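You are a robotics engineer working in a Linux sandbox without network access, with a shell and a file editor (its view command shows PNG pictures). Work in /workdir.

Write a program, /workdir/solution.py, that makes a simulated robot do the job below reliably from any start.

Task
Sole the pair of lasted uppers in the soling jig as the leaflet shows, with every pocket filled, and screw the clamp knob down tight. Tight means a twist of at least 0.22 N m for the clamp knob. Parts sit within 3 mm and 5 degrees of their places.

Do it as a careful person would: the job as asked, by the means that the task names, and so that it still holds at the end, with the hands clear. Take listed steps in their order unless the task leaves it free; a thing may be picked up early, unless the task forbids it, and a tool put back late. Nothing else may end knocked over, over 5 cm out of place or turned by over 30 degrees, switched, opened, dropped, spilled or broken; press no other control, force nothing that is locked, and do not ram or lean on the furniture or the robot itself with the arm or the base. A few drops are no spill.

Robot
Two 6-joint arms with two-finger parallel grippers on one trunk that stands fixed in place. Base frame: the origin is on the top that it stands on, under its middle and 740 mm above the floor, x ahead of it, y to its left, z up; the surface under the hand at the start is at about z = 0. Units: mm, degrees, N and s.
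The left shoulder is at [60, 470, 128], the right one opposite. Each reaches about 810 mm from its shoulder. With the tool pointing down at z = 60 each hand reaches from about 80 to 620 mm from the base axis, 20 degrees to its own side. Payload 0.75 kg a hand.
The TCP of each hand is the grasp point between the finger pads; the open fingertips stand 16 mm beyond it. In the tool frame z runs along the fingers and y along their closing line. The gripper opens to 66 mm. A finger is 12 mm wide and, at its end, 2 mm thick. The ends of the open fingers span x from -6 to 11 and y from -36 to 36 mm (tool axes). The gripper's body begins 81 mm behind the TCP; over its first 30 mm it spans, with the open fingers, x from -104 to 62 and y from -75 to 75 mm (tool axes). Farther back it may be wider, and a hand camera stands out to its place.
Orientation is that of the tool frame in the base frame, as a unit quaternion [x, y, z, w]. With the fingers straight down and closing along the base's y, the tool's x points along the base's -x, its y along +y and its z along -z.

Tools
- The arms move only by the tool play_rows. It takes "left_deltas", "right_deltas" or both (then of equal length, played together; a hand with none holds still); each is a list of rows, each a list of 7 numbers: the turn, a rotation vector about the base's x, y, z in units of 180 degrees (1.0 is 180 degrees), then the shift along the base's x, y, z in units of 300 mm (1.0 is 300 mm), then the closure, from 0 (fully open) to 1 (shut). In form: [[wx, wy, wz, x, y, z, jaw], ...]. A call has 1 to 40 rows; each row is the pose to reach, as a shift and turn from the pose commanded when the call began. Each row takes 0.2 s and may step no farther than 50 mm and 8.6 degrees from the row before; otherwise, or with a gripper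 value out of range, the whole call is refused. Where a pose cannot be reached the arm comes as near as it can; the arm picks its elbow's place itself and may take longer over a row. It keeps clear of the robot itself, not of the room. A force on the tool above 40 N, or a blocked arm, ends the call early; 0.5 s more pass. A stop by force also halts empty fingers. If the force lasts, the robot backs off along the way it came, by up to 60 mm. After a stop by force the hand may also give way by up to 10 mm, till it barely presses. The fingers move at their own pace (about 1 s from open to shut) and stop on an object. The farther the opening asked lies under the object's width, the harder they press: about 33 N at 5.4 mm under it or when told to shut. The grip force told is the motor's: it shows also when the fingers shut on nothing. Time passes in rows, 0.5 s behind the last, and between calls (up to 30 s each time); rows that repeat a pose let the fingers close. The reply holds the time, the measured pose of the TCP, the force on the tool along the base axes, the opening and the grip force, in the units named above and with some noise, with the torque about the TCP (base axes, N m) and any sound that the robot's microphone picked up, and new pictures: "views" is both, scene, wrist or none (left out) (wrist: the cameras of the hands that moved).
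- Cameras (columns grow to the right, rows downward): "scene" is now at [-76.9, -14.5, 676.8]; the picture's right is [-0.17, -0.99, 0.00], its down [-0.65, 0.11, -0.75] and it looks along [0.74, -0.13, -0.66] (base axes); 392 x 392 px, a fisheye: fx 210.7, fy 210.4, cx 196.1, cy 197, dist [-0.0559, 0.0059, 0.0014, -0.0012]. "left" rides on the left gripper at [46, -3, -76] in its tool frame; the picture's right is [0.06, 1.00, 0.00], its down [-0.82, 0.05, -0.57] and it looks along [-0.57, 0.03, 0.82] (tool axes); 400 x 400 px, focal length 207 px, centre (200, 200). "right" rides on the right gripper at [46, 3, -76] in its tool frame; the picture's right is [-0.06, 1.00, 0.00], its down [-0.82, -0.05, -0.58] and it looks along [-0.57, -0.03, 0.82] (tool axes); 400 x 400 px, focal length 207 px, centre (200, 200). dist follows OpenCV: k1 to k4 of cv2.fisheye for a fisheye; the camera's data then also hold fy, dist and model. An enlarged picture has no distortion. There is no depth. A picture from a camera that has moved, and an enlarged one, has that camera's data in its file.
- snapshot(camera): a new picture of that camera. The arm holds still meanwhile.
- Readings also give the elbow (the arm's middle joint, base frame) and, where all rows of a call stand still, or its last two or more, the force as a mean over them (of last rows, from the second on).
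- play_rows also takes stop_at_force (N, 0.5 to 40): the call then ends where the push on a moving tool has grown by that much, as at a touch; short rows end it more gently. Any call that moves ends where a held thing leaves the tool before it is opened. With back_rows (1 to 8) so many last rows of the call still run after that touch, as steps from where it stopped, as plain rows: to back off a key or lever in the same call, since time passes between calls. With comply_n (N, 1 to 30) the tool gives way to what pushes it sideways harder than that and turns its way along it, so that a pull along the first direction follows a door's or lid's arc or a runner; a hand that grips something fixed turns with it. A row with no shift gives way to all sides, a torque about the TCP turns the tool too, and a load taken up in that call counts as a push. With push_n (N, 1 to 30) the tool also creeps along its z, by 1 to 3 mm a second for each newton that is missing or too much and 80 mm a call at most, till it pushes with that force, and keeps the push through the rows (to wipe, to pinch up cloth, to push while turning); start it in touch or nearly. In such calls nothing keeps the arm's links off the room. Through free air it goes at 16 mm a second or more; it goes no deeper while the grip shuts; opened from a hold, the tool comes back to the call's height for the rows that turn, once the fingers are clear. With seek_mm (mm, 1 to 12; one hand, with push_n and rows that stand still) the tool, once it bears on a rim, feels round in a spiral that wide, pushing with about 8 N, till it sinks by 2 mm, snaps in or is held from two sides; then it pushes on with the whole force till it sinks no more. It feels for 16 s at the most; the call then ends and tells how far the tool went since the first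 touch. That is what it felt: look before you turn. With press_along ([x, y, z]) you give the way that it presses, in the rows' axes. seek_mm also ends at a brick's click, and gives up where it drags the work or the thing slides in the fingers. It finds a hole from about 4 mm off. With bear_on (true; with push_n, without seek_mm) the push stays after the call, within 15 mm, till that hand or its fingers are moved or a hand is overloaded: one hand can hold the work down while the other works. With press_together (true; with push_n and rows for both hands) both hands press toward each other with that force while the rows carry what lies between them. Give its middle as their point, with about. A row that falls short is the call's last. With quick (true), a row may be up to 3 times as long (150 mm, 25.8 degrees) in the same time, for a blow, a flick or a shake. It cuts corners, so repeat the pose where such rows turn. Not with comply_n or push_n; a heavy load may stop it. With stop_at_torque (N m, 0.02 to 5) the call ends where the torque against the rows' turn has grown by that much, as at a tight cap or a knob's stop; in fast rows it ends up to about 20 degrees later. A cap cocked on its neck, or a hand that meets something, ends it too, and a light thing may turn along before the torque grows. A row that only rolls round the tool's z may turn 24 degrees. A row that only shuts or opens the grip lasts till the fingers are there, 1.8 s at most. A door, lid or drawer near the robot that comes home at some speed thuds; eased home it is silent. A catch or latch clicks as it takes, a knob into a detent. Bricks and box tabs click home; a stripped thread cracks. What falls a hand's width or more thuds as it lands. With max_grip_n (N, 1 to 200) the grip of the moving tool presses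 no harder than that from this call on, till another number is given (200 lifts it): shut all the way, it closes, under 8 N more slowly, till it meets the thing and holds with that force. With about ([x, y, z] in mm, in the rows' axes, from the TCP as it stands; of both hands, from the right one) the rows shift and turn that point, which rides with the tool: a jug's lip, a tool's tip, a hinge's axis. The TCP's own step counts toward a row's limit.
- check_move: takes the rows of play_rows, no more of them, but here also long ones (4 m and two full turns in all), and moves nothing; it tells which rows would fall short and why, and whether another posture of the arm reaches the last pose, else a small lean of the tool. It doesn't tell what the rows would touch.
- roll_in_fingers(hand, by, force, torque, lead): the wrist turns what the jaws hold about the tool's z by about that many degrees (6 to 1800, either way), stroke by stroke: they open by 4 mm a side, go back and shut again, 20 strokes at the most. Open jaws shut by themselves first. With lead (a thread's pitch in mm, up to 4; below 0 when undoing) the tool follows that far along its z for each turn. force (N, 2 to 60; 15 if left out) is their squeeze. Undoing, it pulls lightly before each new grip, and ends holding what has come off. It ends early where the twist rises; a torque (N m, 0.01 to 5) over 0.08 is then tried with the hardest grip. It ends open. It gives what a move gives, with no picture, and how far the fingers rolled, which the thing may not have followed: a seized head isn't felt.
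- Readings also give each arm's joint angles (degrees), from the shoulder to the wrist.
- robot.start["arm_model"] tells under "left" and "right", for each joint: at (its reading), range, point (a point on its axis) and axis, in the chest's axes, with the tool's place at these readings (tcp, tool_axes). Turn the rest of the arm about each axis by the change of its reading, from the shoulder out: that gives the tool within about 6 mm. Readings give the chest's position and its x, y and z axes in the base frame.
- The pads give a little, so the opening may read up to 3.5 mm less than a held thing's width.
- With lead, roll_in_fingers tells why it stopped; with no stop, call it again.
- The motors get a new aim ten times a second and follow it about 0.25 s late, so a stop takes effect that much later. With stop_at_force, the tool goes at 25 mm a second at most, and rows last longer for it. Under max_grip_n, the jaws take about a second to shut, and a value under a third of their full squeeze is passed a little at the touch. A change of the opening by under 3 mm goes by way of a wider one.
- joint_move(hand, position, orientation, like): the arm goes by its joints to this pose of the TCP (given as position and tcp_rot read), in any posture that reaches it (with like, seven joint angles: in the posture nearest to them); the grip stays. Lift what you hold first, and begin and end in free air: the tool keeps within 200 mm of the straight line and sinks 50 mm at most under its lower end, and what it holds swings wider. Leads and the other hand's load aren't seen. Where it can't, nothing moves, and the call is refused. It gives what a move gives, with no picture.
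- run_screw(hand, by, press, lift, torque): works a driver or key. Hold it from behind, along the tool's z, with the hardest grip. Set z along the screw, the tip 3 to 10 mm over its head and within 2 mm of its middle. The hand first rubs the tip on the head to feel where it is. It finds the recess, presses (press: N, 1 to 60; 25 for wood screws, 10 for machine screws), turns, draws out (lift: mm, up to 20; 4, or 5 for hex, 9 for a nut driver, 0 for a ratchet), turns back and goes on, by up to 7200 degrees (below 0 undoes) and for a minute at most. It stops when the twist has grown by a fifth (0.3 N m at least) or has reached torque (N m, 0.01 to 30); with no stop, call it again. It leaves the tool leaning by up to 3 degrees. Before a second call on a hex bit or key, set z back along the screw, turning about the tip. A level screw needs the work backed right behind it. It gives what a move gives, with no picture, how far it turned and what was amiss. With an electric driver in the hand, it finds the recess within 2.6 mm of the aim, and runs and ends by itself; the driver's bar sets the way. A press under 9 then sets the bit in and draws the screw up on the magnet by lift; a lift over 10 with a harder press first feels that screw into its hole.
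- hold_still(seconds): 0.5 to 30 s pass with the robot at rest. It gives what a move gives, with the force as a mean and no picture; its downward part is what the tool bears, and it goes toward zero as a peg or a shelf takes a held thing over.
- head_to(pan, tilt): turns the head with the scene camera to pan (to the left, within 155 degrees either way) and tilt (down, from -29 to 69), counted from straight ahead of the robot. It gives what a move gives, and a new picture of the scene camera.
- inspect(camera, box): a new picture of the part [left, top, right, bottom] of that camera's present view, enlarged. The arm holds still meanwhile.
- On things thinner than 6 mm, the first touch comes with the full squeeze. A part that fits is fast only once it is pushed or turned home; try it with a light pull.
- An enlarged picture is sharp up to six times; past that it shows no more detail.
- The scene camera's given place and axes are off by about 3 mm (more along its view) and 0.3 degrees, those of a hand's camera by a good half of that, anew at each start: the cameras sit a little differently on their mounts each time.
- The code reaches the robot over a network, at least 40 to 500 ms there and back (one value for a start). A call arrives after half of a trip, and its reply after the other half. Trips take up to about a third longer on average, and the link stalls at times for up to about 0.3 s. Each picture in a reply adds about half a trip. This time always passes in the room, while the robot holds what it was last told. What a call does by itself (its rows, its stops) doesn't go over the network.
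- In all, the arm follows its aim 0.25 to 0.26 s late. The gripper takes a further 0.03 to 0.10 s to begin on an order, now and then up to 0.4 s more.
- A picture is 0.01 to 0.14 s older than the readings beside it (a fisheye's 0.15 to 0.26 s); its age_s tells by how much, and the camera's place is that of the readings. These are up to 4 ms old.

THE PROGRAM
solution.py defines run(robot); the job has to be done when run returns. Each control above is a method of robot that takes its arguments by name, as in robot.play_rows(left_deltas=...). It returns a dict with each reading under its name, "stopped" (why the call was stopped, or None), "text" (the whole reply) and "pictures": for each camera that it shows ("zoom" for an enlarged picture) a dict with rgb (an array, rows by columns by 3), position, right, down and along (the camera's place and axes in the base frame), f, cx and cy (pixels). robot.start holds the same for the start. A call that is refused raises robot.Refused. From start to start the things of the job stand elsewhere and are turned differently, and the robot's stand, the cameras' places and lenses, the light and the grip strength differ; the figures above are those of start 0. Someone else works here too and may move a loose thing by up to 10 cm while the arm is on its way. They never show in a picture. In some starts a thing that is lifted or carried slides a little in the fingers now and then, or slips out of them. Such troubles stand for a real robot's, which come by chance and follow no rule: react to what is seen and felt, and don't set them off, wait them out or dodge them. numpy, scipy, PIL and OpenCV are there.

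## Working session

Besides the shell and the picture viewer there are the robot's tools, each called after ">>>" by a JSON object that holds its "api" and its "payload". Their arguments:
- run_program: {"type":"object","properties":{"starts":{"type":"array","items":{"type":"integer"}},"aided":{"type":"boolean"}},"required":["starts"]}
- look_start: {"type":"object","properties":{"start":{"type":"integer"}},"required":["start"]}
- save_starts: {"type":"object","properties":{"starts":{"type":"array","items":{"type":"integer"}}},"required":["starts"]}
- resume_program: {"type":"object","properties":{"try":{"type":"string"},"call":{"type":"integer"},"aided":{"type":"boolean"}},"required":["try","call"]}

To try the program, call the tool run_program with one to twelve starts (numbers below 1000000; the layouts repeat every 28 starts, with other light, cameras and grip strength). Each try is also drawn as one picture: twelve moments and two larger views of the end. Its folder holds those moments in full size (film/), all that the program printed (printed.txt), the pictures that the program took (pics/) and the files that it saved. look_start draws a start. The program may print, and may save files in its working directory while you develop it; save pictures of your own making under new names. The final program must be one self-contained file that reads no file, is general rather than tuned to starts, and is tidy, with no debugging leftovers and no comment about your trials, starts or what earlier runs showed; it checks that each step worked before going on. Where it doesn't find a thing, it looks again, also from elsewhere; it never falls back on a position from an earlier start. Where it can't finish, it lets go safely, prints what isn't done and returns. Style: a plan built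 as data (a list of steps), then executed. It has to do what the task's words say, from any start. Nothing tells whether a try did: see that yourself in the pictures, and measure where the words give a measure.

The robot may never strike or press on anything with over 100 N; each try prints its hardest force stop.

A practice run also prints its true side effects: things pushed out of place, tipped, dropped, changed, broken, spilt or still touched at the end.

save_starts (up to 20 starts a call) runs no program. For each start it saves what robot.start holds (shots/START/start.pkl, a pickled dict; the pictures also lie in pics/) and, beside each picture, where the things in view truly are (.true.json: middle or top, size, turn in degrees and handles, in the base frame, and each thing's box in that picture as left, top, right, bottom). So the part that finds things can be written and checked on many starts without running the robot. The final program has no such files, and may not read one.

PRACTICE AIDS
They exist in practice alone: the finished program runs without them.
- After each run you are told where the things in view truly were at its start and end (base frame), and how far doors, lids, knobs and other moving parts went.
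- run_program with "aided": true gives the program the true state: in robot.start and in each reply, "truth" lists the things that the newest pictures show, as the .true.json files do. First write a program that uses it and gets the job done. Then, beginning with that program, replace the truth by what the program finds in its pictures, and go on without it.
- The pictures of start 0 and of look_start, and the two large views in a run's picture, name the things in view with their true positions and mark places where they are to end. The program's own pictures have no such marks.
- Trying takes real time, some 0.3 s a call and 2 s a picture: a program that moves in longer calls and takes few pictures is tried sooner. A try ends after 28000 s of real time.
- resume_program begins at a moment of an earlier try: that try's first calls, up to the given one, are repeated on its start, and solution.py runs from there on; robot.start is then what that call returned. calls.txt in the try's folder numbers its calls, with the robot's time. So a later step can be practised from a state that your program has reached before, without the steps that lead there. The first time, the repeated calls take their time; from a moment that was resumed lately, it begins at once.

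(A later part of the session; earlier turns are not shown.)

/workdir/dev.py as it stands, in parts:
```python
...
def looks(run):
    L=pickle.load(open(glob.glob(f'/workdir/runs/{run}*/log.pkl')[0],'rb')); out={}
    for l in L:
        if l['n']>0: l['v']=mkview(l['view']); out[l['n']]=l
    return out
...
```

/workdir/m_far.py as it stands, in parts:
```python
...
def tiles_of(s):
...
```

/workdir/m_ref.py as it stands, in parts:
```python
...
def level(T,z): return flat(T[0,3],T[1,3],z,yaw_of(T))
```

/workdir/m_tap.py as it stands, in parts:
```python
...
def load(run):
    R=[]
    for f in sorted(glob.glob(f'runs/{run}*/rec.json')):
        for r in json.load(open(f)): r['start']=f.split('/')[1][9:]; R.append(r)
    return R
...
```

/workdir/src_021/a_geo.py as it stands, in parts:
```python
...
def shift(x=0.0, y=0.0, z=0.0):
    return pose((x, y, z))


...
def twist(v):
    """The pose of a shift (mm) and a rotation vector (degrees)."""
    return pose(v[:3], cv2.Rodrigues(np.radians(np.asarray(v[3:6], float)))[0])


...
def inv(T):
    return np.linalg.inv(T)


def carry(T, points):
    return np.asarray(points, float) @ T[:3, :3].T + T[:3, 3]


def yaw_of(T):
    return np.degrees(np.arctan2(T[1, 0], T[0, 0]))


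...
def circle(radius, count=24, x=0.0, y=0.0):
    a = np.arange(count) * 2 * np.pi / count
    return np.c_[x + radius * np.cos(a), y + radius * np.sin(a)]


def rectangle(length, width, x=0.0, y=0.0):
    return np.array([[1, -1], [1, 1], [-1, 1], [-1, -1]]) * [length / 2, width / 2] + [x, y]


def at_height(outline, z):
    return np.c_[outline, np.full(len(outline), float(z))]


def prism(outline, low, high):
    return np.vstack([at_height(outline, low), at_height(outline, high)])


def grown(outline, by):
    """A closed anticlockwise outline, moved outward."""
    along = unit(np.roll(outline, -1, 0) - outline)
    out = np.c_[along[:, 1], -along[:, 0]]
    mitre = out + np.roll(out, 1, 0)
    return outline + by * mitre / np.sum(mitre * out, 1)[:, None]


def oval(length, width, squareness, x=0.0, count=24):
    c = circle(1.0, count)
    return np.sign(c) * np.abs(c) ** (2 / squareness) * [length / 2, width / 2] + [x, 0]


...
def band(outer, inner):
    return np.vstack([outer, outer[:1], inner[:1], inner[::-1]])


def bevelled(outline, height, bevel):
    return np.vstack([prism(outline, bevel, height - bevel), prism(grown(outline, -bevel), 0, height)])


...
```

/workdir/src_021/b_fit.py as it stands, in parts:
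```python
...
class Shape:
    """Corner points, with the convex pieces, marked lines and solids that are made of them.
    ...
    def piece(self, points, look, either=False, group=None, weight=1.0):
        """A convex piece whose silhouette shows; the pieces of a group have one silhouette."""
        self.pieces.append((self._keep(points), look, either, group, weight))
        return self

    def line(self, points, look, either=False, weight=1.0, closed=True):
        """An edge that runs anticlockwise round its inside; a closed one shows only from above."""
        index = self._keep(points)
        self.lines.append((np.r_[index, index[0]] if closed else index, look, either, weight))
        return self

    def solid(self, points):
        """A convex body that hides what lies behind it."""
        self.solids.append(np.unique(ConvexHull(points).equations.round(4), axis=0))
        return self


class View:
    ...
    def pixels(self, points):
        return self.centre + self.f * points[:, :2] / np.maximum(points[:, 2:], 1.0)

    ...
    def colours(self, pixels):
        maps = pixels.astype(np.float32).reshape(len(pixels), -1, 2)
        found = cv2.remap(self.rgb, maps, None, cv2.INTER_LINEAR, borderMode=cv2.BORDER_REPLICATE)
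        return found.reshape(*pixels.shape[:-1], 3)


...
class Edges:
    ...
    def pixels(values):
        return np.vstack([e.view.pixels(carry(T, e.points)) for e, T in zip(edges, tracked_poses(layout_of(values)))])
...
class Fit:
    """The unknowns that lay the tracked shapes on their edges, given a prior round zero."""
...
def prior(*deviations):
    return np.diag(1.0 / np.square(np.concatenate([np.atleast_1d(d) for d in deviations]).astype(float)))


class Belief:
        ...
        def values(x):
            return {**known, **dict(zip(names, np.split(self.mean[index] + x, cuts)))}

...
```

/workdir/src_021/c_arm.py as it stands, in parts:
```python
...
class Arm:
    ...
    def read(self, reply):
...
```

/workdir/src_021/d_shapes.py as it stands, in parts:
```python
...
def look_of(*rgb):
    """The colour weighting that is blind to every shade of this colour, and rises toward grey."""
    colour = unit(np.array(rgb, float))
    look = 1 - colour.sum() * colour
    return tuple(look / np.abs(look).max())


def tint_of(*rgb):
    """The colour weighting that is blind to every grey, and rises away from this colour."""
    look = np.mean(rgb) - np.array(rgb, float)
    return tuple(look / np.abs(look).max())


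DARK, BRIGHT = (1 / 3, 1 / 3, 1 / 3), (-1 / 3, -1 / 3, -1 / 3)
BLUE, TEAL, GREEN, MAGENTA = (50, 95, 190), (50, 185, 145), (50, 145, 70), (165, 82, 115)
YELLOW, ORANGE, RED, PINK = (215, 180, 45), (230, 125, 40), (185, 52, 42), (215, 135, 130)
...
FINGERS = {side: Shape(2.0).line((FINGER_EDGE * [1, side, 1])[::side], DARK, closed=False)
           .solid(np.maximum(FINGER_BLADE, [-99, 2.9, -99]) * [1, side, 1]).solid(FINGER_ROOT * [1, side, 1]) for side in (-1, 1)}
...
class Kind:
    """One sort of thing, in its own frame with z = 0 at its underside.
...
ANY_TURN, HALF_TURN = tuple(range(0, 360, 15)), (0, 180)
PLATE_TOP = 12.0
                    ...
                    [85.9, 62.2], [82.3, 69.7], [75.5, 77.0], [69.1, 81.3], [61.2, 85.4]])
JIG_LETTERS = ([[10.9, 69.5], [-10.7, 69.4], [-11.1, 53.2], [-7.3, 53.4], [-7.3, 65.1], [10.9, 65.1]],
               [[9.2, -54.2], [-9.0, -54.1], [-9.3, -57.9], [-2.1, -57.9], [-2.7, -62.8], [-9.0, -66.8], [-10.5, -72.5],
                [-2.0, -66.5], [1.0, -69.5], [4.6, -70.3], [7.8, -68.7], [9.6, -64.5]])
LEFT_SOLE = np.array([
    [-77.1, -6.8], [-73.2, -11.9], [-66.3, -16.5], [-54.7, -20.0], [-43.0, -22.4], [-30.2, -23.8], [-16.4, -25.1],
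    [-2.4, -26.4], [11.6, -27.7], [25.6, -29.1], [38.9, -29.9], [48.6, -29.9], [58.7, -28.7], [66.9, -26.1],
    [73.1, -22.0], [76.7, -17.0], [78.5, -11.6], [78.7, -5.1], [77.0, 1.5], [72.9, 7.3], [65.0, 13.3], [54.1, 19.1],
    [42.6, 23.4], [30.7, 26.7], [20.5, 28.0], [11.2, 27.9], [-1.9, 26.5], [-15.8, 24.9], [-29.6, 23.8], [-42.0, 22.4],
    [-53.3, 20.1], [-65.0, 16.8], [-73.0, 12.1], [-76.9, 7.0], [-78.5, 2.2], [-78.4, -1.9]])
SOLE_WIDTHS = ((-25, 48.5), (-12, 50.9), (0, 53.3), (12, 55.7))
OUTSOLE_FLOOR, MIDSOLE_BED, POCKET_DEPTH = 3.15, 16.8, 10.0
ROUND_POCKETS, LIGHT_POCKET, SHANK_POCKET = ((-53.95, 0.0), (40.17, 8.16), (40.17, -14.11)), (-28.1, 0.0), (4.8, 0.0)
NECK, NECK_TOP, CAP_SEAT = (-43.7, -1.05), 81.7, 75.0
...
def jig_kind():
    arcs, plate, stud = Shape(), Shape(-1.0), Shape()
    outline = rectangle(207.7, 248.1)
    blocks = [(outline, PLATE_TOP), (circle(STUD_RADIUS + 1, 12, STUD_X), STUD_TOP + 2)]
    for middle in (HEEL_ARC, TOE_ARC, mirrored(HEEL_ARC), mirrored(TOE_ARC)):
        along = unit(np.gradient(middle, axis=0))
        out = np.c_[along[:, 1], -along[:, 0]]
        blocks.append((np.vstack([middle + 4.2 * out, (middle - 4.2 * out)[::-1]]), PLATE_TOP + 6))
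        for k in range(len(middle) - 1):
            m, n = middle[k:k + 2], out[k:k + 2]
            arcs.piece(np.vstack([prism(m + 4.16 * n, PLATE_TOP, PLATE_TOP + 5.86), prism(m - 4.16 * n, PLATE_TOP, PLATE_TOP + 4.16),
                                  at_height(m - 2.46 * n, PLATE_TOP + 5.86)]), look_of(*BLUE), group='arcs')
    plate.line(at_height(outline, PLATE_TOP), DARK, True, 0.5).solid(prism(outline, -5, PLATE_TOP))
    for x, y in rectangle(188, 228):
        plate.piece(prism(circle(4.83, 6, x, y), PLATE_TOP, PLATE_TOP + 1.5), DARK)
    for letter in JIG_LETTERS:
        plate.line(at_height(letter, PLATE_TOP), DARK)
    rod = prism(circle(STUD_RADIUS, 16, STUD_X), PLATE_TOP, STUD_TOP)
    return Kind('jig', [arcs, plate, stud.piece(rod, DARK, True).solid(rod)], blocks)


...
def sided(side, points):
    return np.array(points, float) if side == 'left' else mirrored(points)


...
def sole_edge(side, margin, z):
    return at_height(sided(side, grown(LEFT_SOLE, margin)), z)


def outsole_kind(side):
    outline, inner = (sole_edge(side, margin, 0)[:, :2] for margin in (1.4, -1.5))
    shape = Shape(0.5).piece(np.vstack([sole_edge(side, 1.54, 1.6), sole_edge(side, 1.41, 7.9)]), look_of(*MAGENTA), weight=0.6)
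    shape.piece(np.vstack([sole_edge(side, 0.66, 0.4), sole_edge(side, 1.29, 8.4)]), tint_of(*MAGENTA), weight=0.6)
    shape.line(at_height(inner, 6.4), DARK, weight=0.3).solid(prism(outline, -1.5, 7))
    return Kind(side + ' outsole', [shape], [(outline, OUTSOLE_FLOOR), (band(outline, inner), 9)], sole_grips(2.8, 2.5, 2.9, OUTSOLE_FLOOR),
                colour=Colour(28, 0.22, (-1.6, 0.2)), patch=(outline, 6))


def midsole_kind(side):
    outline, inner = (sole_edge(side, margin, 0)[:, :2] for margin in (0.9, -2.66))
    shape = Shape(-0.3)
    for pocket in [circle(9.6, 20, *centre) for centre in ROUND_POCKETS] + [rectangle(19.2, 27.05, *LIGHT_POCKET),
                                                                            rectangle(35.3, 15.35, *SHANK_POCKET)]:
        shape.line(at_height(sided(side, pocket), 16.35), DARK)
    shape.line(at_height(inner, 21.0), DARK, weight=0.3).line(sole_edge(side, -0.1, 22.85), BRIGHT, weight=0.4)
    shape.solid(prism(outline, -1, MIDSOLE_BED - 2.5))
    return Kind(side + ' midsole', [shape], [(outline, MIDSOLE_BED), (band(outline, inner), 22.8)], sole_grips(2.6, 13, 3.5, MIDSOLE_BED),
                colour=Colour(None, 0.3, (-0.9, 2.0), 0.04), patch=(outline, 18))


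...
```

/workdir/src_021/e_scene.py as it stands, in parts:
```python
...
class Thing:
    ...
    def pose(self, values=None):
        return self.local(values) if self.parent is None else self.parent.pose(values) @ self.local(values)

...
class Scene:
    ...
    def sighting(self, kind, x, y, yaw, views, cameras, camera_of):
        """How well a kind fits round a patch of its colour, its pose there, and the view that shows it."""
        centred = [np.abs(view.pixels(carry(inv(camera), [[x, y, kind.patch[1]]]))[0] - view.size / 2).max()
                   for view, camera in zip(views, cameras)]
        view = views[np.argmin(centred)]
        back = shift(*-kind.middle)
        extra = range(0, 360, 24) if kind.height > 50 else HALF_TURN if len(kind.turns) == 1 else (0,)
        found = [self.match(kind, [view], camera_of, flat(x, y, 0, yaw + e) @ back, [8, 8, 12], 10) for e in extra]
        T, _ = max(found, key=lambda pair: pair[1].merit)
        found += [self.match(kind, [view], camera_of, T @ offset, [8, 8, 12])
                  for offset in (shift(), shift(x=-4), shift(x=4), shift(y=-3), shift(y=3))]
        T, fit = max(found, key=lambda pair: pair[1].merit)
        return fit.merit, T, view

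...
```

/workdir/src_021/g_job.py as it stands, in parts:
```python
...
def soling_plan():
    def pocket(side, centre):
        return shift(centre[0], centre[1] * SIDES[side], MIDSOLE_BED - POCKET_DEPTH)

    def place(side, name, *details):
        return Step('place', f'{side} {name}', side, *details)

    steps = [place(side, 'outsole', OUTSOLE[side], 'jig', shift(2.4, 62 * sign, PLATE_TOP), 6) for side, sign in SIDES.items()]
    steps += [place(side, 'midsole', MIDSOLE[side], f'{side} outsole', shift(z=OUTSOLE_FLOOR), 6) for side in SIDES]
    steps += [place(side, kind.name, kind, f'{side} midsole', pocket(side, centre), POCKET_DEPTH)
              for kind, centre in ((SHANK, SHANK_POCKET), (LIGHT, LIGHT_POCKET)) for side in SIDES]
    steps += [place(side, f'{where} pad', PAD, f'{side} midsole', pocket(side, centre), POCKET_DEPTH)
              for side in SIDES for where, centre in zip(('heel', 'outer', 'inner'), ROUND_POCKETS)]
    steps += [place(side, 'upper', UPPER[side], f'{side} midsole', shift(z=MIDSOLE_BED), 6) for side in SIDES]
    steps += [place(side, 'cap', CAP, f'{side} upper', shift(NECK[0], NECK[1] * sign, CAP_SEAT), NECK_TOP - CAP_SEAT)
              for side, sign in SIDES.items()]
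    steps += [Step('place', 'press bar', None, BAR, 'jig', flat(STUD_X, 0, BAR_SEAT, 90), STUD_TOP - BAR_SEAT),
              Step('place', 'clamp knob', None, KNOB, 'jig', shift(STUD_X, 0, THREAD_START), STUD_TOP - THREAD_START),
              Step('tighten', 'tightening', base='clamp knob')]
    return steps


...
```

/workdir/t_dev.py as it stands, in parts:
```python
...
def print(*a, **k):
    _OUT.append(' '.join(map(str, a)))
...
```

```bash
cd /workdir; python - <<'EOF'
import re
s=open('src/d_shapes.py').read()
old=s[s.index("LEFT_SOLE = "):s.index("SOLE_WIDTHS")]
s=s.replace(old,'''LEFT_SOLE = np.array([
    [-77.0, -6.7], [-73.0, -11.8], [-66.3, -16.5], [-54.7, -19.9], [-43.0, -22.2], [-30.2, -23.6], [-16.4, -25.1],
    [-2.4, -26.6], [11.6, -28.0], [25.6, -29.2], [38.9, -30.0], [48.6, -30.1], [58.8, -29.0], [66.8, -26.0],
    [72.9, -21.9], [76.7, -17.0], [78.5, -11.6], [78.7, -5.1], [77.1, 1.5], [73.0, 7.4], [65.2, 13.6], [54.2, 19.2],
    [42.6, 23.4], [30.7, 26.8], [20.5, 28.1], [11.2, 27.8], [-1.9, 26.5], [-15.8, 25.0], [-29.6, 23.5], [-42.0, 22.0],
    [-53.2, 19.7], [-64.9, 16.7], [-72.7, 11.8], [-76.7, 6.9], [-78.3, 2.2], [-78.3, -1.9]])
''')
s=s.replace("JIG_LETTERS = ([[10.9, 69.5], [-10.7, 69.4], [-11.1, 53.2], [-7.3, 53.4], [-7.3, 65.1], [10.9, 65.1]],\n               [[9.2,","LETTERS = {'left': [[10.9, 69.5], [-10.7, 69.4], [-11.1, 53.2], [-7.3, 53.4], [-7.3, 65.1], [10.9, 65.1]],\n           'right': [[9.2,")
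s=s.replace("                [-2.0, -66.5], [1.0, -69.5], [4.6, -70.3], [7.8, -68.7], [9.6, -64.5]])","                     [-2.0, -66.5], [1.0, -69.5], [4.6, -70.3], [7.8, -68.7], [9.6, -64.5]]}")
s=s.replace("for letter in JIG_LETTERS:","for letter in LETTERS.values():")
s=s.replace("OUTSOLE_FLOOR, MIDSOLE_BED, POCKET_DEPTH = 3.15, 16.8, 10.0","OUTSOLE_FLOOR, MIDSOLE_BED, POCKET_DEPTH = 3.0, 17.0, 10.0")
s=s.replace("((-53.95, 0.0), (40.17, 8.16), (40.17, -14.11)), (-28.1, 0.0), (4.8, 0.0)","((-53.1, -0.1), (40.15, 7.95), (40.15, -13.95)), (-27.45, -0.1), (5.0, -0.1)")
old=s[s.index("    shape = Shape(0.5).piece(np.vstack([sole_edge(side, 1.54"):s.index("    return Kind(side + ' outsole'")]
s=s.replace(old,'''    letter = np.array(LETTERS[side])
    letter = 0.47 * (letter - (letter.min(0) + letter.max(0)) / 2) - [2.3, 0.4]
    shape = Shape(0.5).piece(np.vstack([sole_edge(side, 2.0, 3.0), sole_edge(side, 1.38, 8.6)]), look_of(*MAGENTA), weight=0.6)
    shape.piece(np.vstack([sole_edge(side, 1.38, 3.0), sole_edge(side, 1.3, 8.9)]), tint_of(*MAGENTA), weight=0.6)
    shape.line(at_height(inner, 7.0), DARK, weight=0.3).line(at_height(letter, 3.95), BRIGHT, weight=2).solid(prism(outline, -1.5, 7))
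''').replace("for margin in (1.4, -1.5))","for margin in (1.4, -1.58))")
s=s.replace("circle(9.6, 20, *centre) for centre in ROUND_POCKETS] + [rectangle(19.2, 27.05, *LIGHT_POCKET),","circle(9.5, 20, *centre) for centre in ROUND_POCKETS] + [rectangle(18.9, 26.8, *LIGHT_POCKET),").replace("rectangle(35.3, 15.35, *SHANK_POCKET)","rectangle(35.0, 15.3, *SHANK_POCKET)")
s=s.replace("sided(side, pocket), 16.35)","sided(side, pocket), 17.3)").replace("at_height(inner, 21.0), DARK, weight=0.3).line(sole_edge(side, -0.1, 22.85)","at_height(inner, 21.2), DARK, weight=0.3).line(sole_edge(side, -0.5, 23.9)").replace("(band(outline, inner), 22.8)","(band(outline, inner), 23)")
open('src/d_shapes.py','w').write(s)
s=open('src/g_job.py').read(); s=s.replace("shift(2.4, 62 * sign, PLATE_TOP)","shift(2.6, 62 * sign, PLATE_TOP)"); open('src/g_job.py','w').write(s)
s=open('src/e_scene.py').read()
s=s.replace("extra = range(0, 360, 24) if kind.height > 50 else HALF_TURN if len(kind.turns) == 1 else (0,)","extra = range(0, 360, 24) if kind.height > 50 else {1: HALF_TURN, 2: (0, 45, 90, 135)}.get(len(kind.turns), (0,))")
open('src/e_scene.py','w').write(s)
EOF
cat > m_blk.py <<'EOF'
exec(open('m_ref.py').read())
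import re
SP={'shank':(rectangle(33.8,13.9),10,.45,BLUE),'light':(rectangle(17.8,25.7),10,.7,GREEN),'pad':(circle(8.93),10,1.,ORANGE),'cap':(oval(48.6,28.3,2.67),18,1.,RED)}
def var(k,v):
    o,h,b,rgb=SP[k]; body=bevelled(o,h,b); s=Shape(.3).piece(body,look_of(*rgb))
    if v==0: s.line(at_height(grown(o,-b/4),h-b/2),tint_of(*rgb),weight=.5)
    if v==1: s.piece(body,tint_of(*rgb),weight=.5)
    if v==3: s=Shape(.3).piece(body,tint_of(*rgb))
    return s
R={}
for s in (2,3,4,6,7,8,9,12):
    L=looks(f'021_start{s}'); prev=None
    for n,l in L.items():
        k=next((k for k in SP if k in l['focus'][0]),None)
        if k and prev and prev['step']==l['step'] and len(prev['focus'])==1:
            name=l['focus'][0]; held=len(l['focus'])==2
            T=l['things'][name][1]; T0=level(T,T[2,3]) if not held else None
            if held:   # attitude as picked, place as fitted
                Rm=(inv(prev['tool'])@prev['things'][name][1]); Lc=inv(l['tool'])@T
                c=carry(Lc,[0,0,5]); Rm[:3,3]=0; Lc=pose(c)@Rm@shift(z=-5)
            else: Lc=inv(l['tool'])@T
            M=inv(l['cam'])@l['tool']; piv=pose(carry(Lc,[0,0,5]))
            for v in range(4):
                sh=var(k,v)
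                lay=lambda x:[(l['v'],sh,M@piv@twist(x)@inv(piv)@Lc,True)]+[(l['v'],FINGERS[q],M@shift(y=q*l['gap']/2),False) for q in(-1,1)]
                f=Fit(lay,np.zeros(6),prior([1.3,.8,1.3,1.5,2,2]),(4,2)); R.setdefault((k,held,v),[]).append([*f.x,f.merit])
        prev=l
for key in sorted(R): X=np.array(R[key]); print(key,len(X),X.mean(0),X.std(0))
EOF
python m_blk.py
```

```text
('cap', False, 0) 16 [-0.03 -0.02  0.01  0.11 -0.99 -0.01  0.95] [0.07 0.03 0.2  0.15 0.94 0.04 0.03]
('cap', False, 1) 16 [-0.17 -0.02  0.19  0.12 -0.25  0.    0.93] [0.08 0.03 0.17 0.16 0.26 0.04 0.05]
('cap', False, 2) 16 [-0.06 -0.   -0.03  0.2  -0.24 -0.01  0.98] [0.11 0.03 0.18 0.25 0.36 0.16 0.03]
('cap', False, 3) 16 [-0.48 -0.06  0.69  0.1  -0.64  0.11  0.92] [0.23 0.1  0.31 0.27 0.59 0.18 0.06]
('cap', True, 0) 16 [-0.02  0.01  0.03  0.18 -0.82  0.06  0.77] [0.05 0.03 0.12 0.25 0.37 0.71 0.03]
('cap', True, 1) 16 [-0.05  0.   -0.04  0.15  0.05  0.01  0.81] [0.04 0.02 0.12 0.26 0.42 0.71 0.04]
('cap', True, 2) 16 [-0.   -0.02 -0.2   0.14  0.26  0.07  0.86] [0.04 0.03 0.13 0.29 0.38 0.72 0.03]
('cap', True, 3) 16 [-0.16  0.08  0.44  0.4  -0.41 -0.33  0.8 ] [0.09 0.12 0.2  0.42 0.35 0.7  0.08]
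('light', False, 0) 27 [ 0.33  0.04 -0.61 -0.03 -1.18  0.19  0.8 ] [0.31 0.1  0.55 0.14 1.03 0.26 0.18]
('light', False, 1) 27 [-0.24  0.03 -0.27 -0.01 -0.07  0.1   0.79] [0.53 0.08 0.65 0.14 0.61 0.23 0.19]
('light', False, 2) 27 [-0.18 -0.05 -0.35 -0.02  0.01  0.16  0.79] [0.52 0.2  0.53 0.15 0.5  0.41 0.2 ]
('light', False, 3) 27 [-0.11  0.03  0.3  -0.01 -0.23 -0.02  0.87] [0.46 0.1  0.57 0.09 0.45 0.2  0.13]
('light', True, 0) 16 [ 0.02  0.   -0.07  0.08 -2.19  0.02  0.73] [0.09 0.02 0.16 0.2  1.95 0.32 0.06]
('light', True, 1) 16 [-0.49  0.02  0.7   0.08 -0.61  0.02  0.75] [0.3  0.04 0.42 0.19 0.81 0.36 0.05]
('light', True, 2) 16 [-0.4  -0.02  0.49  0.06 -0.58  0.1   0.71] [0.34 0.07 0.49 0.21 0.98 0.36 0.07]
('light', True, 3) 16 [-0.57  0.03  0.83  0.05 -0.32  0.01  0.88] [0.21 0.06 0.36 0.16 0.25 0.37 0.1 ]
('pad', False, 0) 108 [-0.02  0.   -0.12 -0.   -1.03 -0.04  0.71] [0.25 0.11 0.44 0.17 0.62 0.12 0.19]
('pad', False, 1) 108 [-0.39 -0.02  0.15 -0.   -0.17 -0.03  0.67] [0.35 0.15 0.58 0.13 0.34 0.1  0.21]
('pad', False, 2) 108 [-0.32 -0.01 -0.04  0.   -0.1  -0.03  0.76] [0.32 0.16 0.64 0.16 0.33 0.12 0.19]
('pad', False, 3) 108 [-0.1   0.03  0.68  0.01 -0.28  0.    0.66] [0.57 0.2  0.42 0.13 0.42 0.12 0.18]
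('pad', True, 0) 48 [-0.13  0.01  0.22 -0.02 -0.68  0.03  0.66] [0.18 0.03 0.33 0.26 0.79 0.16 0.09]
('pad', True, 1) 48 [-0.16  0.03  0.29 -0.02 -0.23 -0.03  0.68] [0.23 0.07 0.38 0.17 0.3  0.13 0.1 ]
('pad', True, 2) 48 [-0.21  0.    0.23  0.   -0.18 -0.    0.69] [0.2  0.11 0.35 0.23 0.36 0.15 0.1 ]
('pad', True, 3) 48 [-0.02  0.05  0.34 -0.   -0.23 -0.03  0.76] [0.34 0.15 0.65 0.2  0.33 0.15 0.12]
('shank', False, 0) 30 [-0.07 -0.01 -0.33  0.02 -2.63  0.12  0.8 ] [0.29 0.03 0.3  0.1  1.25 0.26 0.28]
('shank', False, 1) 30 [-0.34  0.    0.08 -0.01 -1.43  0.13  0.79] [0.43 0.02 0.33 0.1  0.75 0.25 0.29]
('shank', False, 2) 30 [-0.21 -0.01 -0.23  0.02 -1.14  0.12  0.86] [0.29 0.04 0.36 0.09 0.82 0.29 0.29]
('shank', False, 3) 30 [-0.36  0.01  0.78 -0.04 -1.61 -0.04  0.76] [0.43 0.07 0.88 0.11 1.72 0.23 0.3 ]
('shank', True, 0) 16 [ 0.03 -0.03 -0.07  0.04 -3.81 -0.03  0.73] [0.1  0.08 0.19 0.22 0.38 0.36 0.07]
('shank', True, 1) 16 [-0.14  0.01  0.26  0.01 -2.42 -0.03  0.8 ] [0.12 0.04 0.25 0.19 0.6  0.3  0.05]
('shank', True, 2) 16 [-0.25  0.06  0.35 -0.02 -2.09 -0.01  0.76] [0.26 0.26 0.51 0.25 0.45 0.39 0.05]
('shank', True, 3) 16 [-0.07 -0.01  0.27  0.07 -1.39 -0.02  0.94] [0.22 0.17 0.46 0.13 0.46 0.24 0.06]
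```

```bash
cd /workdir; cat > m_wall2.py <<'EOF'
exec(open('m_far.py').read().split("if __name__")[0])
for s in range(19):
    V=tiles_of(s); st=pickle.load(open(f'lay/{s}.pkl','rb')); J=st['jig']; out=[]
    xs=np.arange(300,372,2.)
    for v,ys in ((V[3],np.arange(-560,-330,6.)),(V[5],np.arange(330,560,6.))):
        prof=np.array([np.median(v.colours(v.pixels(carry(inv(v.given)@J,np.c_[np.full(len(ys),x),ys-J[1,3],np.zeros(len(ys))]))).mean(1)) for x in xs])
        out.append((xs[prof.argmin()],round(prof.min()/prof[:5].mean(),2)))
    print(s,round(J[0,3]),round(yaw_of(J),1),[(int(a),float(b)) for a,b in out],'abs',round(J[0,3]+out[0][0]))
EOF
python m_wall2.py
```

```text
0 358 -0.0 [(336, 0.6399999856948853), (334, 0.7599999904632568)] abs 694
1 410 0.1 [(340, 0.7099999785423279), (340, 0.6299999952316284)] abs 750
2 409 0.0 [(334, 0.6899999976158142), (334, 0.6899999976158142)] abs 743
3 418 -0.3 [(338, 0.6299999952316284), (340, 0.7099999785423279)] abs 756
4 358 0.2 [(338, 0.6399999856948853), (336, 0.6499999761581421)] abs 696
5 407 -0.2 [(334, 0.6100000143051147), (332, 0.7599999904632568)] abs 741
6 408 0.3 [(334, 0.6899999976158142), (330, 0.75)] abs 742
7 354 0.1 [(336, 0.6700000166893005), (334, 0.6600000262260437)] abs 690
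8 407 0.0 [(336, 0.6200000047683716), (336, 0.6800000071525574)] abs 743
9 407 -0.0 [(336, 0.6700000166893005), (336, 0.7300000190734863)] abs 743
10 304 0.3 [(334, 0.7300000190734863), (336, 0.7099999785423279)] abs 638
11 360 0.3 [(336, 0.6899999976158142), (334, 0.75)] abs 696
12 416 -0.4 [(338, 0.6200000047683716), (338, 0.7099999785423279)] abs 754
13 411 -0.2 [(338, 0.699999988079071), (334, 0.699999988079071)] abs 749
14 407 0.2 [(338, 0.6700000166893005), (338, 0.6700000166893005)] abs 745
15 408 -0.1 [(336, 0.6700000166893005), (334, 0.7300000190734863)] abs 744
16 361 0.2 [(336, 0.6299999952316284), (334, 0.7099999785423279)] abs 697
17 361 0.2 [(336, 0.6600000262260437), (334, 0.7400000095367432)] abs 697
18 412 0.2 [(338, 0.6700000166893005), (338, 0.699999988079071)] abs 750
```

```bash
cd /workdir && ls && wc -l src/*.py && cat mk.py && cat src/a_geo.py src/b_fit.py
```

```text
L.py
R.py
S.py
a.py
armobs.pkl
dev.py
explib.py
jigobs.pkl
jigobs2.pkl
kin.py
lay
m_arm.py
m_bel.py
m_blk.py
m_c.py
m_cams.py
m_cap.py
m_far.py
m_finger.py
m_fric.py
m_jig.py
m_jig2.py
m_jig3.py
m_leaf.py
m_leaf2.py
m_mid.py
m_miss.py
m_mos.py
m_mount.py
m_out.py
m_out2.py
m_parts.py
m_plan.py
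m_ref.py
m_rest.py
m_seat.py
m_stiff.py
m_sur.py
m_sur2.py
m_tap.py
m_up2.py
m_up3.py
m_upper.py
m_wall.py
m_wall2.py
m_z.py
mk.py
model_bar.pkl
model_cap.pkl
model_knob.pkl
model_light.pkl
model_midsole.pkl
model_outsole.pkl
model_outsole2.pkl
model_outsole3.pkl
model_pad.pkl
model_shank.pkl
model_upper.pkl
model_upper2.pkl
mont.py
partviews.pkl
pics
runs
shots
solution.py
src
src_021
start0
t_cal.py
t_col.py
t_dev.py
t_fine.py
t_fric.py
t_prec.py
t_sur.py
x_knob.py
x_press.py
x_tap.py
  121 src/a_geo.py
  310 src/b_fit.py
  236 src/c_arm.py
  199 src/d_shapes.py
  273 src/e_scene.py
  122 src/f_plan.py
  372 src/g_job.py
 1633 total
import sys,glob
# mk.py [extra file | python statement]... -> solution.py from src/*.py
s=''.join(open(f).read() for f in sorted(glob.glob('src/*.py')))
import base64
for e in sys.argv[1:]: s+='\nRESUME='+repr(base64.b64encode(open(e,'rb').read()))+'\n' if e.endswith('.pkl') else '\n\n'+(open(e).read() if e.endswith('.py') else e+'\n')
open('solution.py','w').write(s); compile(s,'solution.py','exec'); print(len(s.splitlines()),'lines')
from collections import namedtuple
from itertools import islice

import cv2
import numpy as np
from scipy.spatial import ConvexHull
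from scipy.spatial.transform import Rotation


# ---------------------------------------------------------------- geometry (mm; poses are 4 x 4)

def pose(p=(0, 0, 0), R=None):
    T = np.eye(4)
    T[:3, 3] = p
    if R is not None:
        T[:3, :3] = R
    return T


def turn(axis, degrees):
    c, s = np.cos(np.radians(degrees)), np.sin(np.radians(degrees))
    i, j = {'x': (1, 2), 'y': (2, 0), 'z': (0, 1)}[axis]
    T = np.eye(4)
    T[i, i], T[i, j], T[j, i], T[j, j] = c, -s, s, c
    return T


def shift(x=0.0, y=0.0, z=0.0):
    return pose((x, y, z))


def flat(x, y, z, yaw):
    return shift(x, y, z) @ turn('z', yaw)


def twist(v):
    """The pose of a shift (mm) and a rotation vector (degrees)."""
    return pose(v[:3], cv2.Rodrigues(np.radians(np.asarray(v[3:6], float)))[0])


def untwist(T):
    return np.r_[T[:3, 3], Rotation.from_matrix(T[:3, :3]).as_rotvec(degrees=True)]


def inv(T):
    return np.linalg.inv(T)


def carry(T, points):
    return np.asarray(points, float) @ T[:3, :3].T + T[:3, 3]


def yaw_of(T):
    return np.degrees(np.arctan2(T[1, 0], T[0, 0]))


def wrap(degrees, period=360.0):
    return (degrees + period / 2) % period - period / 2


def norm(v):
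    return np.linalg.norm(v, axis=-1)


def unit(v):
    return v / (norm(v)[..., None] + 1e-12)


def circle(radius, count=24, x=0.0, y=0.0):
    a = np.arange(count) * 2 * np.pi / count
    return np.c_[x + radius * np.cos(a), y + radius * np.sin(a)]


def rectangle(length, width, x=0.0, y=0.0):
    return np.array([[1, -1], [1, 1], [-1, 1], [-1, -1]]) * [length / 2, width / 2] + [x, y]


def at_height(outline, z):
    return np.c_[outline, np.full(len(outline), float(z))]


def prism(outline, low, high):
    return np.vstack([at_height(outline, low), at_height(outline, high)])


def grown(outline, by):
    """A closed anticlockwise outline, moved outward."""
    along = unit(np.roll(outline, -1, 0) - outline)
    out = np.c_[along[:, 1], -along[:, 0]]
    mitre = out + np.roll(out, 1, 0)
    return outline + by * mitre / np.sum(mitre * out, 1)[:, None]


def oval(length, width, squareness, x=0.0, count=24):
    c = circle(1.0, count)
    return np.sign(c) * np.abs(c) ** (2 / squareness) * [length / 2, width / 2] + [x, 0]


def mirrored(points):
    """The same outline or line on the other side of the x axis, running the same way round."""
    points = np.array(points, float)[::-1]
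    points[:, 1] *= -1
    return points


def band(outer, inner):
    return np.vstack([outer, outer[:1], inner[:1], inner[::-1]])


def bevelled(outline, height, bevel):
    return np.vstack([prism(outline, bevel, height - bevel), prism(grown(outline, -bevel), 0, height)])


def skin(corners, spacing):
    """Points all over the convex hull of these corners."""
    points = []
    for a, b, c in corners[ConvexHull(corners, qhull_options='QJ').simplices]:
        n = int(max(norm(b - a), norm(c - a), norm(c - b)) / spacing) + 1
        points += [a + (b - a) * i / n + (c - a) * j / n for i in range(n + 1) for j in range(n + 1 - i)]
    _, first = np.unique(np.round(np.array(points) / spacing), axis=0, return_index=True)
    return np.vstack([corners, np.array(points)[first]])


# ---------------------------------------------------------------- fitting shapes to the edges in pictures

class Shape:
    """Corner points, with the convex pieces, marked lines and solids that are made of them.

    A look is a colour weighting that rises from the inside of an edge to its outside.
    """

    def __init__(self, margin=1.5):
        self.margin = margin
        self.points = np.zeros((0, 3))
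        self.pieces, self.lines, self.solids = [], [], []

    def _keep(self, points):
        first = len(self.points)
        self.points = np.vstack([self.points, points])
        return np.arange(first, len(self.points))

    def piece(self, points, look, either=False, group=None, weight=1.0):
        """A convex piece whose silhouette shows; the pieces of a group have one silhouette."""
        self.pieces.append((self._keep(points), look, either, group, weight))
        return self

    def line(self, points, look, either=False, weight=1.0, closed=True):
        """An edge that runs anticlockwise round its inside; a closed one shows only from above."""
        index = self._keep(points)
        self.lines.append((np.r_[index, index[0]] if closed else index, look, either, weight))
        return self

    def solid(self, points):
        """A convex body that hides what lies behind it."""
        self.solids.append(np.unique(ConvexHull(points).equations.round(4), axis=0))
        return self


class View:
    """A picture without distortion, and its camera's pose as given."""

    def __init__(self, picture):
        self.rgb = picture['rgb'].astype(np.float32)
        self.f = float(picture['f'])
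        self.centre = np.array([picture['cx'], picture['cy']], float) - 0.5
        axes = np.array([picture['right'], picture['down'], picture['along']]).T
        self.given = pose(picture['position'], Rotation.from_matrix(axes).as_matrix())
        self.size = np.array(self.rgb.shape[1::-1])

    def pixels(self, points):
        return self.centre + self.f * points[:, :2] / np.maximum(points[:, 2:], 1.0)

    def rays(self, pixels):
        return np.c_[(np.atleast_2d(pixels) - self.centre) / self.f, np.ones(len(np.atleast_2d(pixels)))]

    def colours(self, pixels):
        maps = pixels.astype(np.float32).reshape(len(pixels), -1, 2)
        found = cv2.remap(self.rgb, maps, None, cv2.INTER_LINEAR, borderMode=cv2.BORDER_REPLICATE)
        return found.reshape(*pixels.shape[:-1], 3)


def hidden(points, shape, T, margin):
    """Which points (camera frame) lie behind the solids of a shape at T."""
    back = inv(T)
    eye, ends = back[:3, 3], carry(back, points)
    result = np.zeros(len(points), bool)
    for planes in shape.solids:
        start = planes[:, :3] @ eye + planes[:, 3] - margin
        rate = (ends - eye) @ planes[:, :3].T
        meet = -start / np.where(np.abs(rate) < 1e-9, 1e-9, rate)
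        enter = np.where(rate < 0, meet, 0).max(1)
        leave = np.where(rate >= 0, meet, 1).min(1)
        result |= np.maximum(enter, 0) < np.minimum(leave, 1)
    return result


class Edges:
    """Sample points on the edges that a shape at T (camera frame) shows in a view."""

    def __init__(self, view, shape, T, covers, spacing=4.0):
        seen = carry(T, shape.points)
        flat_points = view.pixels(seen)
        spans, unions = [], {}
        for index, look, either, group, weight in shape.pieces:
            if seen[index, 2].min() < 12:
                continue
            ring = index[cv2.convexHull(flat_points[index].astype(np.float32), returnPoints=False).ravel()]
            if weight:
                spans.append((np.r_[ring, ring[0]], 1.0, look, either, group, weight))
            if group:
                mask = unions.setdefault(group, np.zeros(view.size[::-1], np.uint8))
                cv2.fillConvexPoly(mask, np.round(flat_points[ring] * 16).astype(np.int32), 1, shift=4)
        eye_height = inv(T)[2, 3]
        for index, look, either, weight in shape.lines:
            if index[0] != index[-1] or eye_height > shape.points[index, 2].max():
                spans.append((index, -1.0, look, either, None, weight))
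        parts = [self._sample(view, seen, flat_points, span, unions, spacing) for span in spans]
        table = np.vstack(parts) if parts else np.zeros((0, 12))
        first, second, share = table[:, 0].astype(int), table[:, 1].astype(int), table[:, 2:3]
        points = seen[first] * (1 - share) + seen[second] * share
        keep = np.ones(len(table), bool)
        for other, where, margin in covers:
            keep &= ~hidden(points, other, where, margin)
        table = table[keep]
        self.first, self.second, self.share = first[keep], second[keep], share[keep]
        self.pixels, self.normals, self.looks = table[:, 3:5], table[:, 5:7], table[:, 7:10]
        self.either, self.weights = table[:, 10] > 0, table[:, 11]
        self.view, self.points = view, self.among(shape.points)

    @staticmethod
    def _sample(view, seen, flat_points, span, unions, spacing):
        ring, side, look, either, group, weight = span
        a, b = ring[:-1], ring[1:]
        ahead = (seen[a, 2] > 12) & (seen[b, 2] > 12)
        a, b = a[ahead], b[ahead]
        step = flat_points[b] - flat_points[a]
        lengths = norm(step)
        ends = np.cumsum(lengths)
        if not len(ends) or ends[-1] < 2 * spacing:
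            return np.zeros((0, 12))
        marks = np.arange(spacing / 2, ends[-1], spacing)
        k = np.searchsorted(ends, marks)
        t = 1 - (ends[k] - marks) / np.maximum(lengths[k], 1e-9)
        pixels = flat_points[a[k]] + t[:, None] * step[k]
        normals = side * unit(np.c_[step[k, 1], -step[k, 0]])
        share = t * seen[a[k], 2] / (t * seen[a[k], 2] + (1 - t) * seen[b[k], 2])
        table = np.c_[a[k], b[k], share, pixels, normals, np.tile([*look, either, weight], (len(k), 1))]
        table = table[np.all((pixels > 3) & (pixels < view.size - 4), 1)]
        if group:
            beyond = np.round(table[:, 3:5] + 2.0 * table[:, 5:7]).astype(int)
            table = table[unions[group][beyond[:, 1], beyond[:, 0]] == 0]
        return table

    def __len__(self):
        return len(self.pixels)

    def among(self, points):
        return points[self.first] * (1 - self.share) + points[self.second] * self.share

    def offsets(self, T, points=None):
        """How far the samples have moved outward, in pixels, if the shape is at T."""
        moved = self.view.pixels(carry(T, self.points if points is None else points))
        return np.sum((moved - self.pixels) * self.normals, 1)

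    def scan(self, reach):
        """Find the candidate edges along each sample's normal: their offsets and strengths."""
        steps = np.arange(-reach - 2, reach + 3.0)
        across = np.c_[-self.normals[:, 1], self.normals[:, 0]]
        grid = self.pixels[:, None] + steps[:, None] * self.normals[:, None]
        colours = sum(self.view.colours(grid + side * across[:, None]) for side in (-1, 0, 1)) / 3
        value = np.einsum('nsc,nc->ns', colours, self.looks)
        slope = value[:, 2:] - value[:, :-2]
        slope = np.where(self.either[:, None], np.abs(slope), slope)
        left, mid, right = slope[:, :-2], slope[:, 1:-1], slope[:, 2:]
        peak = (mid > left) & (mid >= right)
        self.found = steps[2:-2] + np.where(peak, (right - left) / np.maximum(4 * mid - 2 * left - 2 * right, 1e-6), 0)
        level = colours.max(2)
        contrast = mid / (np.maximum(level[:, 4:], level[:, :-4]) + 30)
        self.strength = np.where(peak, np.clip((contrast - 0.02) / 0.12, 0, 1) + 0.3 * np.clip(contrast, 0, 1), 0)

    def choose(self, offsets, spread):
        """The likeliest candidate for each sample, and how much it counts."""
        score = self.strength * np.exp(-0.5 * ((self.found - offsets[:, None]) / spread) ** 2)
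        best = score.argmax(1)
        rows = np.arange(len(best))
        return self.found[rows, best], np.minimum(score[rows, best], 1.0)

    def vote(self, reach):
        """The shift of the whole pattern within the picture that meets the most edges, and its score."""
        pad = reach + 2
        smooth = cv2.GaussianBlur(self.view.rgb, (0, 0), 1.3)
        level = cv2.dilate(smooth.max(2), np.ones((5, 5), np.uint8))[..., None] + 30
        slopes = [np.pad(np.gradient(smooth, axis=a) / level, ((pad, pad), (pad, pad), (0, 0))) for a in (1, 0)]
        total = np.zeros((2 * reach + 1,) * 2)
        for (u, v), n, look, either in zip(np.round(self.pixels).astype(int) + pad, self.normals, self.looks, self.either):
            window = np.s_[v - reach:v + reach + 1, u - reach:u + reach + 1]
            slope = (n[0] * slopes[0][window] + n[1] * slopes[1][window]) @ look
            total += np.tanh((np.abs(slope) * 0.6 if either else np.maximum(slope, 0)) / 0.05)
        v, u = np.unravel_index(total.argmax(), total.shape)
        return np.array([u - reach, v - reach], float), total.max() / max(len(self), 1)


def edges_in(layout, spacing=4.0):
    """The edges of every tracked shape. A layout lists (view, shape, pose in the camera frame, tracked)."""
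    return [Edges(view, shape, T, [(s, W, s.margin) for v, s, W, _ in layout if v is view and s is not shape], spacing)
            for view, shape, T, tracked in layout if tracked]


def tracked_poses(layout):
    return [T for _, _, T, tracked in layout if tracked]


def linearise(layout_of, x, edges):
    """The change of each sample's pixel position with the unknowns."""
    def pixels(values):
        return np.vstack([e.view.pixels(carry(T, e.points)) for e, T in zip(edges, tracked_poses(layout_of(values)))])
    base = pixels(x)
    return np.stack([(pixels(x + step) - base) / 0.01 for step in 0.01 * np.eye(len(x))], 2)


def coarse_fit(layout_of, x, information, reach):
    """Move the unknowns so that the first tracked shape lies where its pattern fits best."""
    edges = edges_in(layout_of(x), 6.0)[:1]
    if len(edges[0]) < 6:
        return x, 0.0
    offset, score = edges[0].vote(reach)
    J = linearise(layout_of, x, edges).reshape(-1, len(x))
    weight = 10.0 / len(edges[0])
    wanted = np.tile(offset, len(edges[0]))
    return x + np.linalg.solve(weight * J.T @ J + information, weight * J.T @ wanted), score


class Fit:
    """The unknowns that lay the tracked shapes on their edges, given a prior round zero."""

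    NOISE = 1.0

    def __init__(self, layout_of, x, information, reaches=(8, 4, 2)):
        for reach in reaches:
            edges = edges_in(layout_of(x))
            J = np.einsum('nk,nkj->nj', np.vstack([e.normals for e in edges]), linearise(layout_of, x, edges))
            cuts = np.cumsum([len(e) for e in edges])[:-1]
            trust = np.concatenate([e.weights for e in edges]) / self.NOISE ** 2
            step = np.zeros(len(x))
            for e in edges:
                if len(e):
                    e.scan(reach + 1)
            for spread in np.geomspace(reach * 0.6, max(0.7, reach * 0.2), 6):
                picks = [e.choose(o, spread) if len(e) else (o, o) for e, o in zip(edges, np.split(J @ step, cuts))]
                found, weight = (np.concatenate(column) for column in zip(*picks))
                weighted = J.T * (weight * trust / max(1.0, spread))
                step = np.linalg.solve(weighted @ J + information, weighted @ found - information @ x)
            x = x + step
        self.x, self.edges, self.picks = x, edges, picks
        self.evidence = weighted @ J
        self.covariance = np.linalg.inv(self.evidence + information)
        self.counts = [len(e) for e in edges]
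        self.scores = [float(np.average(w, weights=e.weights)) if len(e) else 0.0 for e, (_, w) in zip(edges, picks)]
        self.merit = np.dot(self.scores, self.counts) / max(sum(self.counts), 1)


def prior(*deviations):
    return np.diag(1.0 / np.square(np.concatenate([np.atleast_1d(d) for d in deviations]).astype(float)))


class Belief:
    """Named groups of unknowns with one joint Gaussian estimate."""

    def __init__(self):
        self.mean, self.covariance, self.index = np.zeros(0), np.zeros((0, 0)), {}

    def __getitem__(self, name):
        return self.mean[self.index[name]]

    def reset(self, name, deviations):
        if name not in self.index:
            self.index[name] = np.arange(len(self.mean), len(self.mean) + len(deviations))
            self.mean = np.pad(self.mean, (0, len(deviations)))
            self.covariance = np.pad(self.covariance, (0, len(deviations)))
        self.fade(name, 0.0, deviations)

    def fade(self, name, kept, deviations):
        """Let a group forget what it knew, down to the kept share."""
        i = self.index[name]
        self.mean[i] *= kept
        self.covariance[i] *= kept
        self.covariance[:, i] *= kept
        self.covariance[i, i] += (1 - kept ** 2) * np.square(deviations)

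    def loosen(self, name, deviations):
        i = self.index[name]
        self.covariance[i, i] += np.square(deviations)

    def deviation(self, name):
        return np.sqrt(np.diag(self.covariance)[self.index[name]])

    def fit(self, names, layout_from, reaches=(8, 4, 2), search=0, guesses=({},)):
        """Fit these groups to pictures; layout_from takes their values. The belief stays as it is.

        Each guess maps (group, place) to a first offset; the best of the fits that begin there is given.
        """
        index = np.concatenate([self.index[n] for n in names])
        known = {n: self.mean[i] for n, i in self.index.items()}
        cuts = np.cumsum([len(self.index[n]) for n in names])[:-1]
        information = np.linalg.inv(self.covariance[np.ix_(index, index)])

        def values(x):
            return {**known, **dict(zip(names, np.split(self.mean[index] + x, cuts)))}

        def layout_of(x):
            return layout_from(values(x))

        def fit_from(guess):
            x = np.zeros(len(index))
            for (name, place), offset in guess.items():
                x[index == self.index[name][place]] = offset
            if search:
                x, _ = coarse_fit(layout_of, x, information, search)
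            fit = Fit(layout_of, x, information, reaches)
            fit.index, fit.information, fit.values = index, information, values(fit.x)
            fit.surprise = float(np.sqrt(fit.x @ information @ fit.x))
            return fit

        return max(map(fit_from, guesses), key=lambda fit: fit.merit - fit.surprise / 100)

    def accept(self, fit):
        gain = self.covariance[:, fit.index] @ fit.information
        self.mean = self.mean + gain @ fit.x
        change = self.covariance[np.ix_(fit.index, fit.index)] - fit.covariance
        self.covariance = self.covariance - gain @ change @ gain.T
        self.covariance = (self.covariance + self.covariance.T) / 2
```

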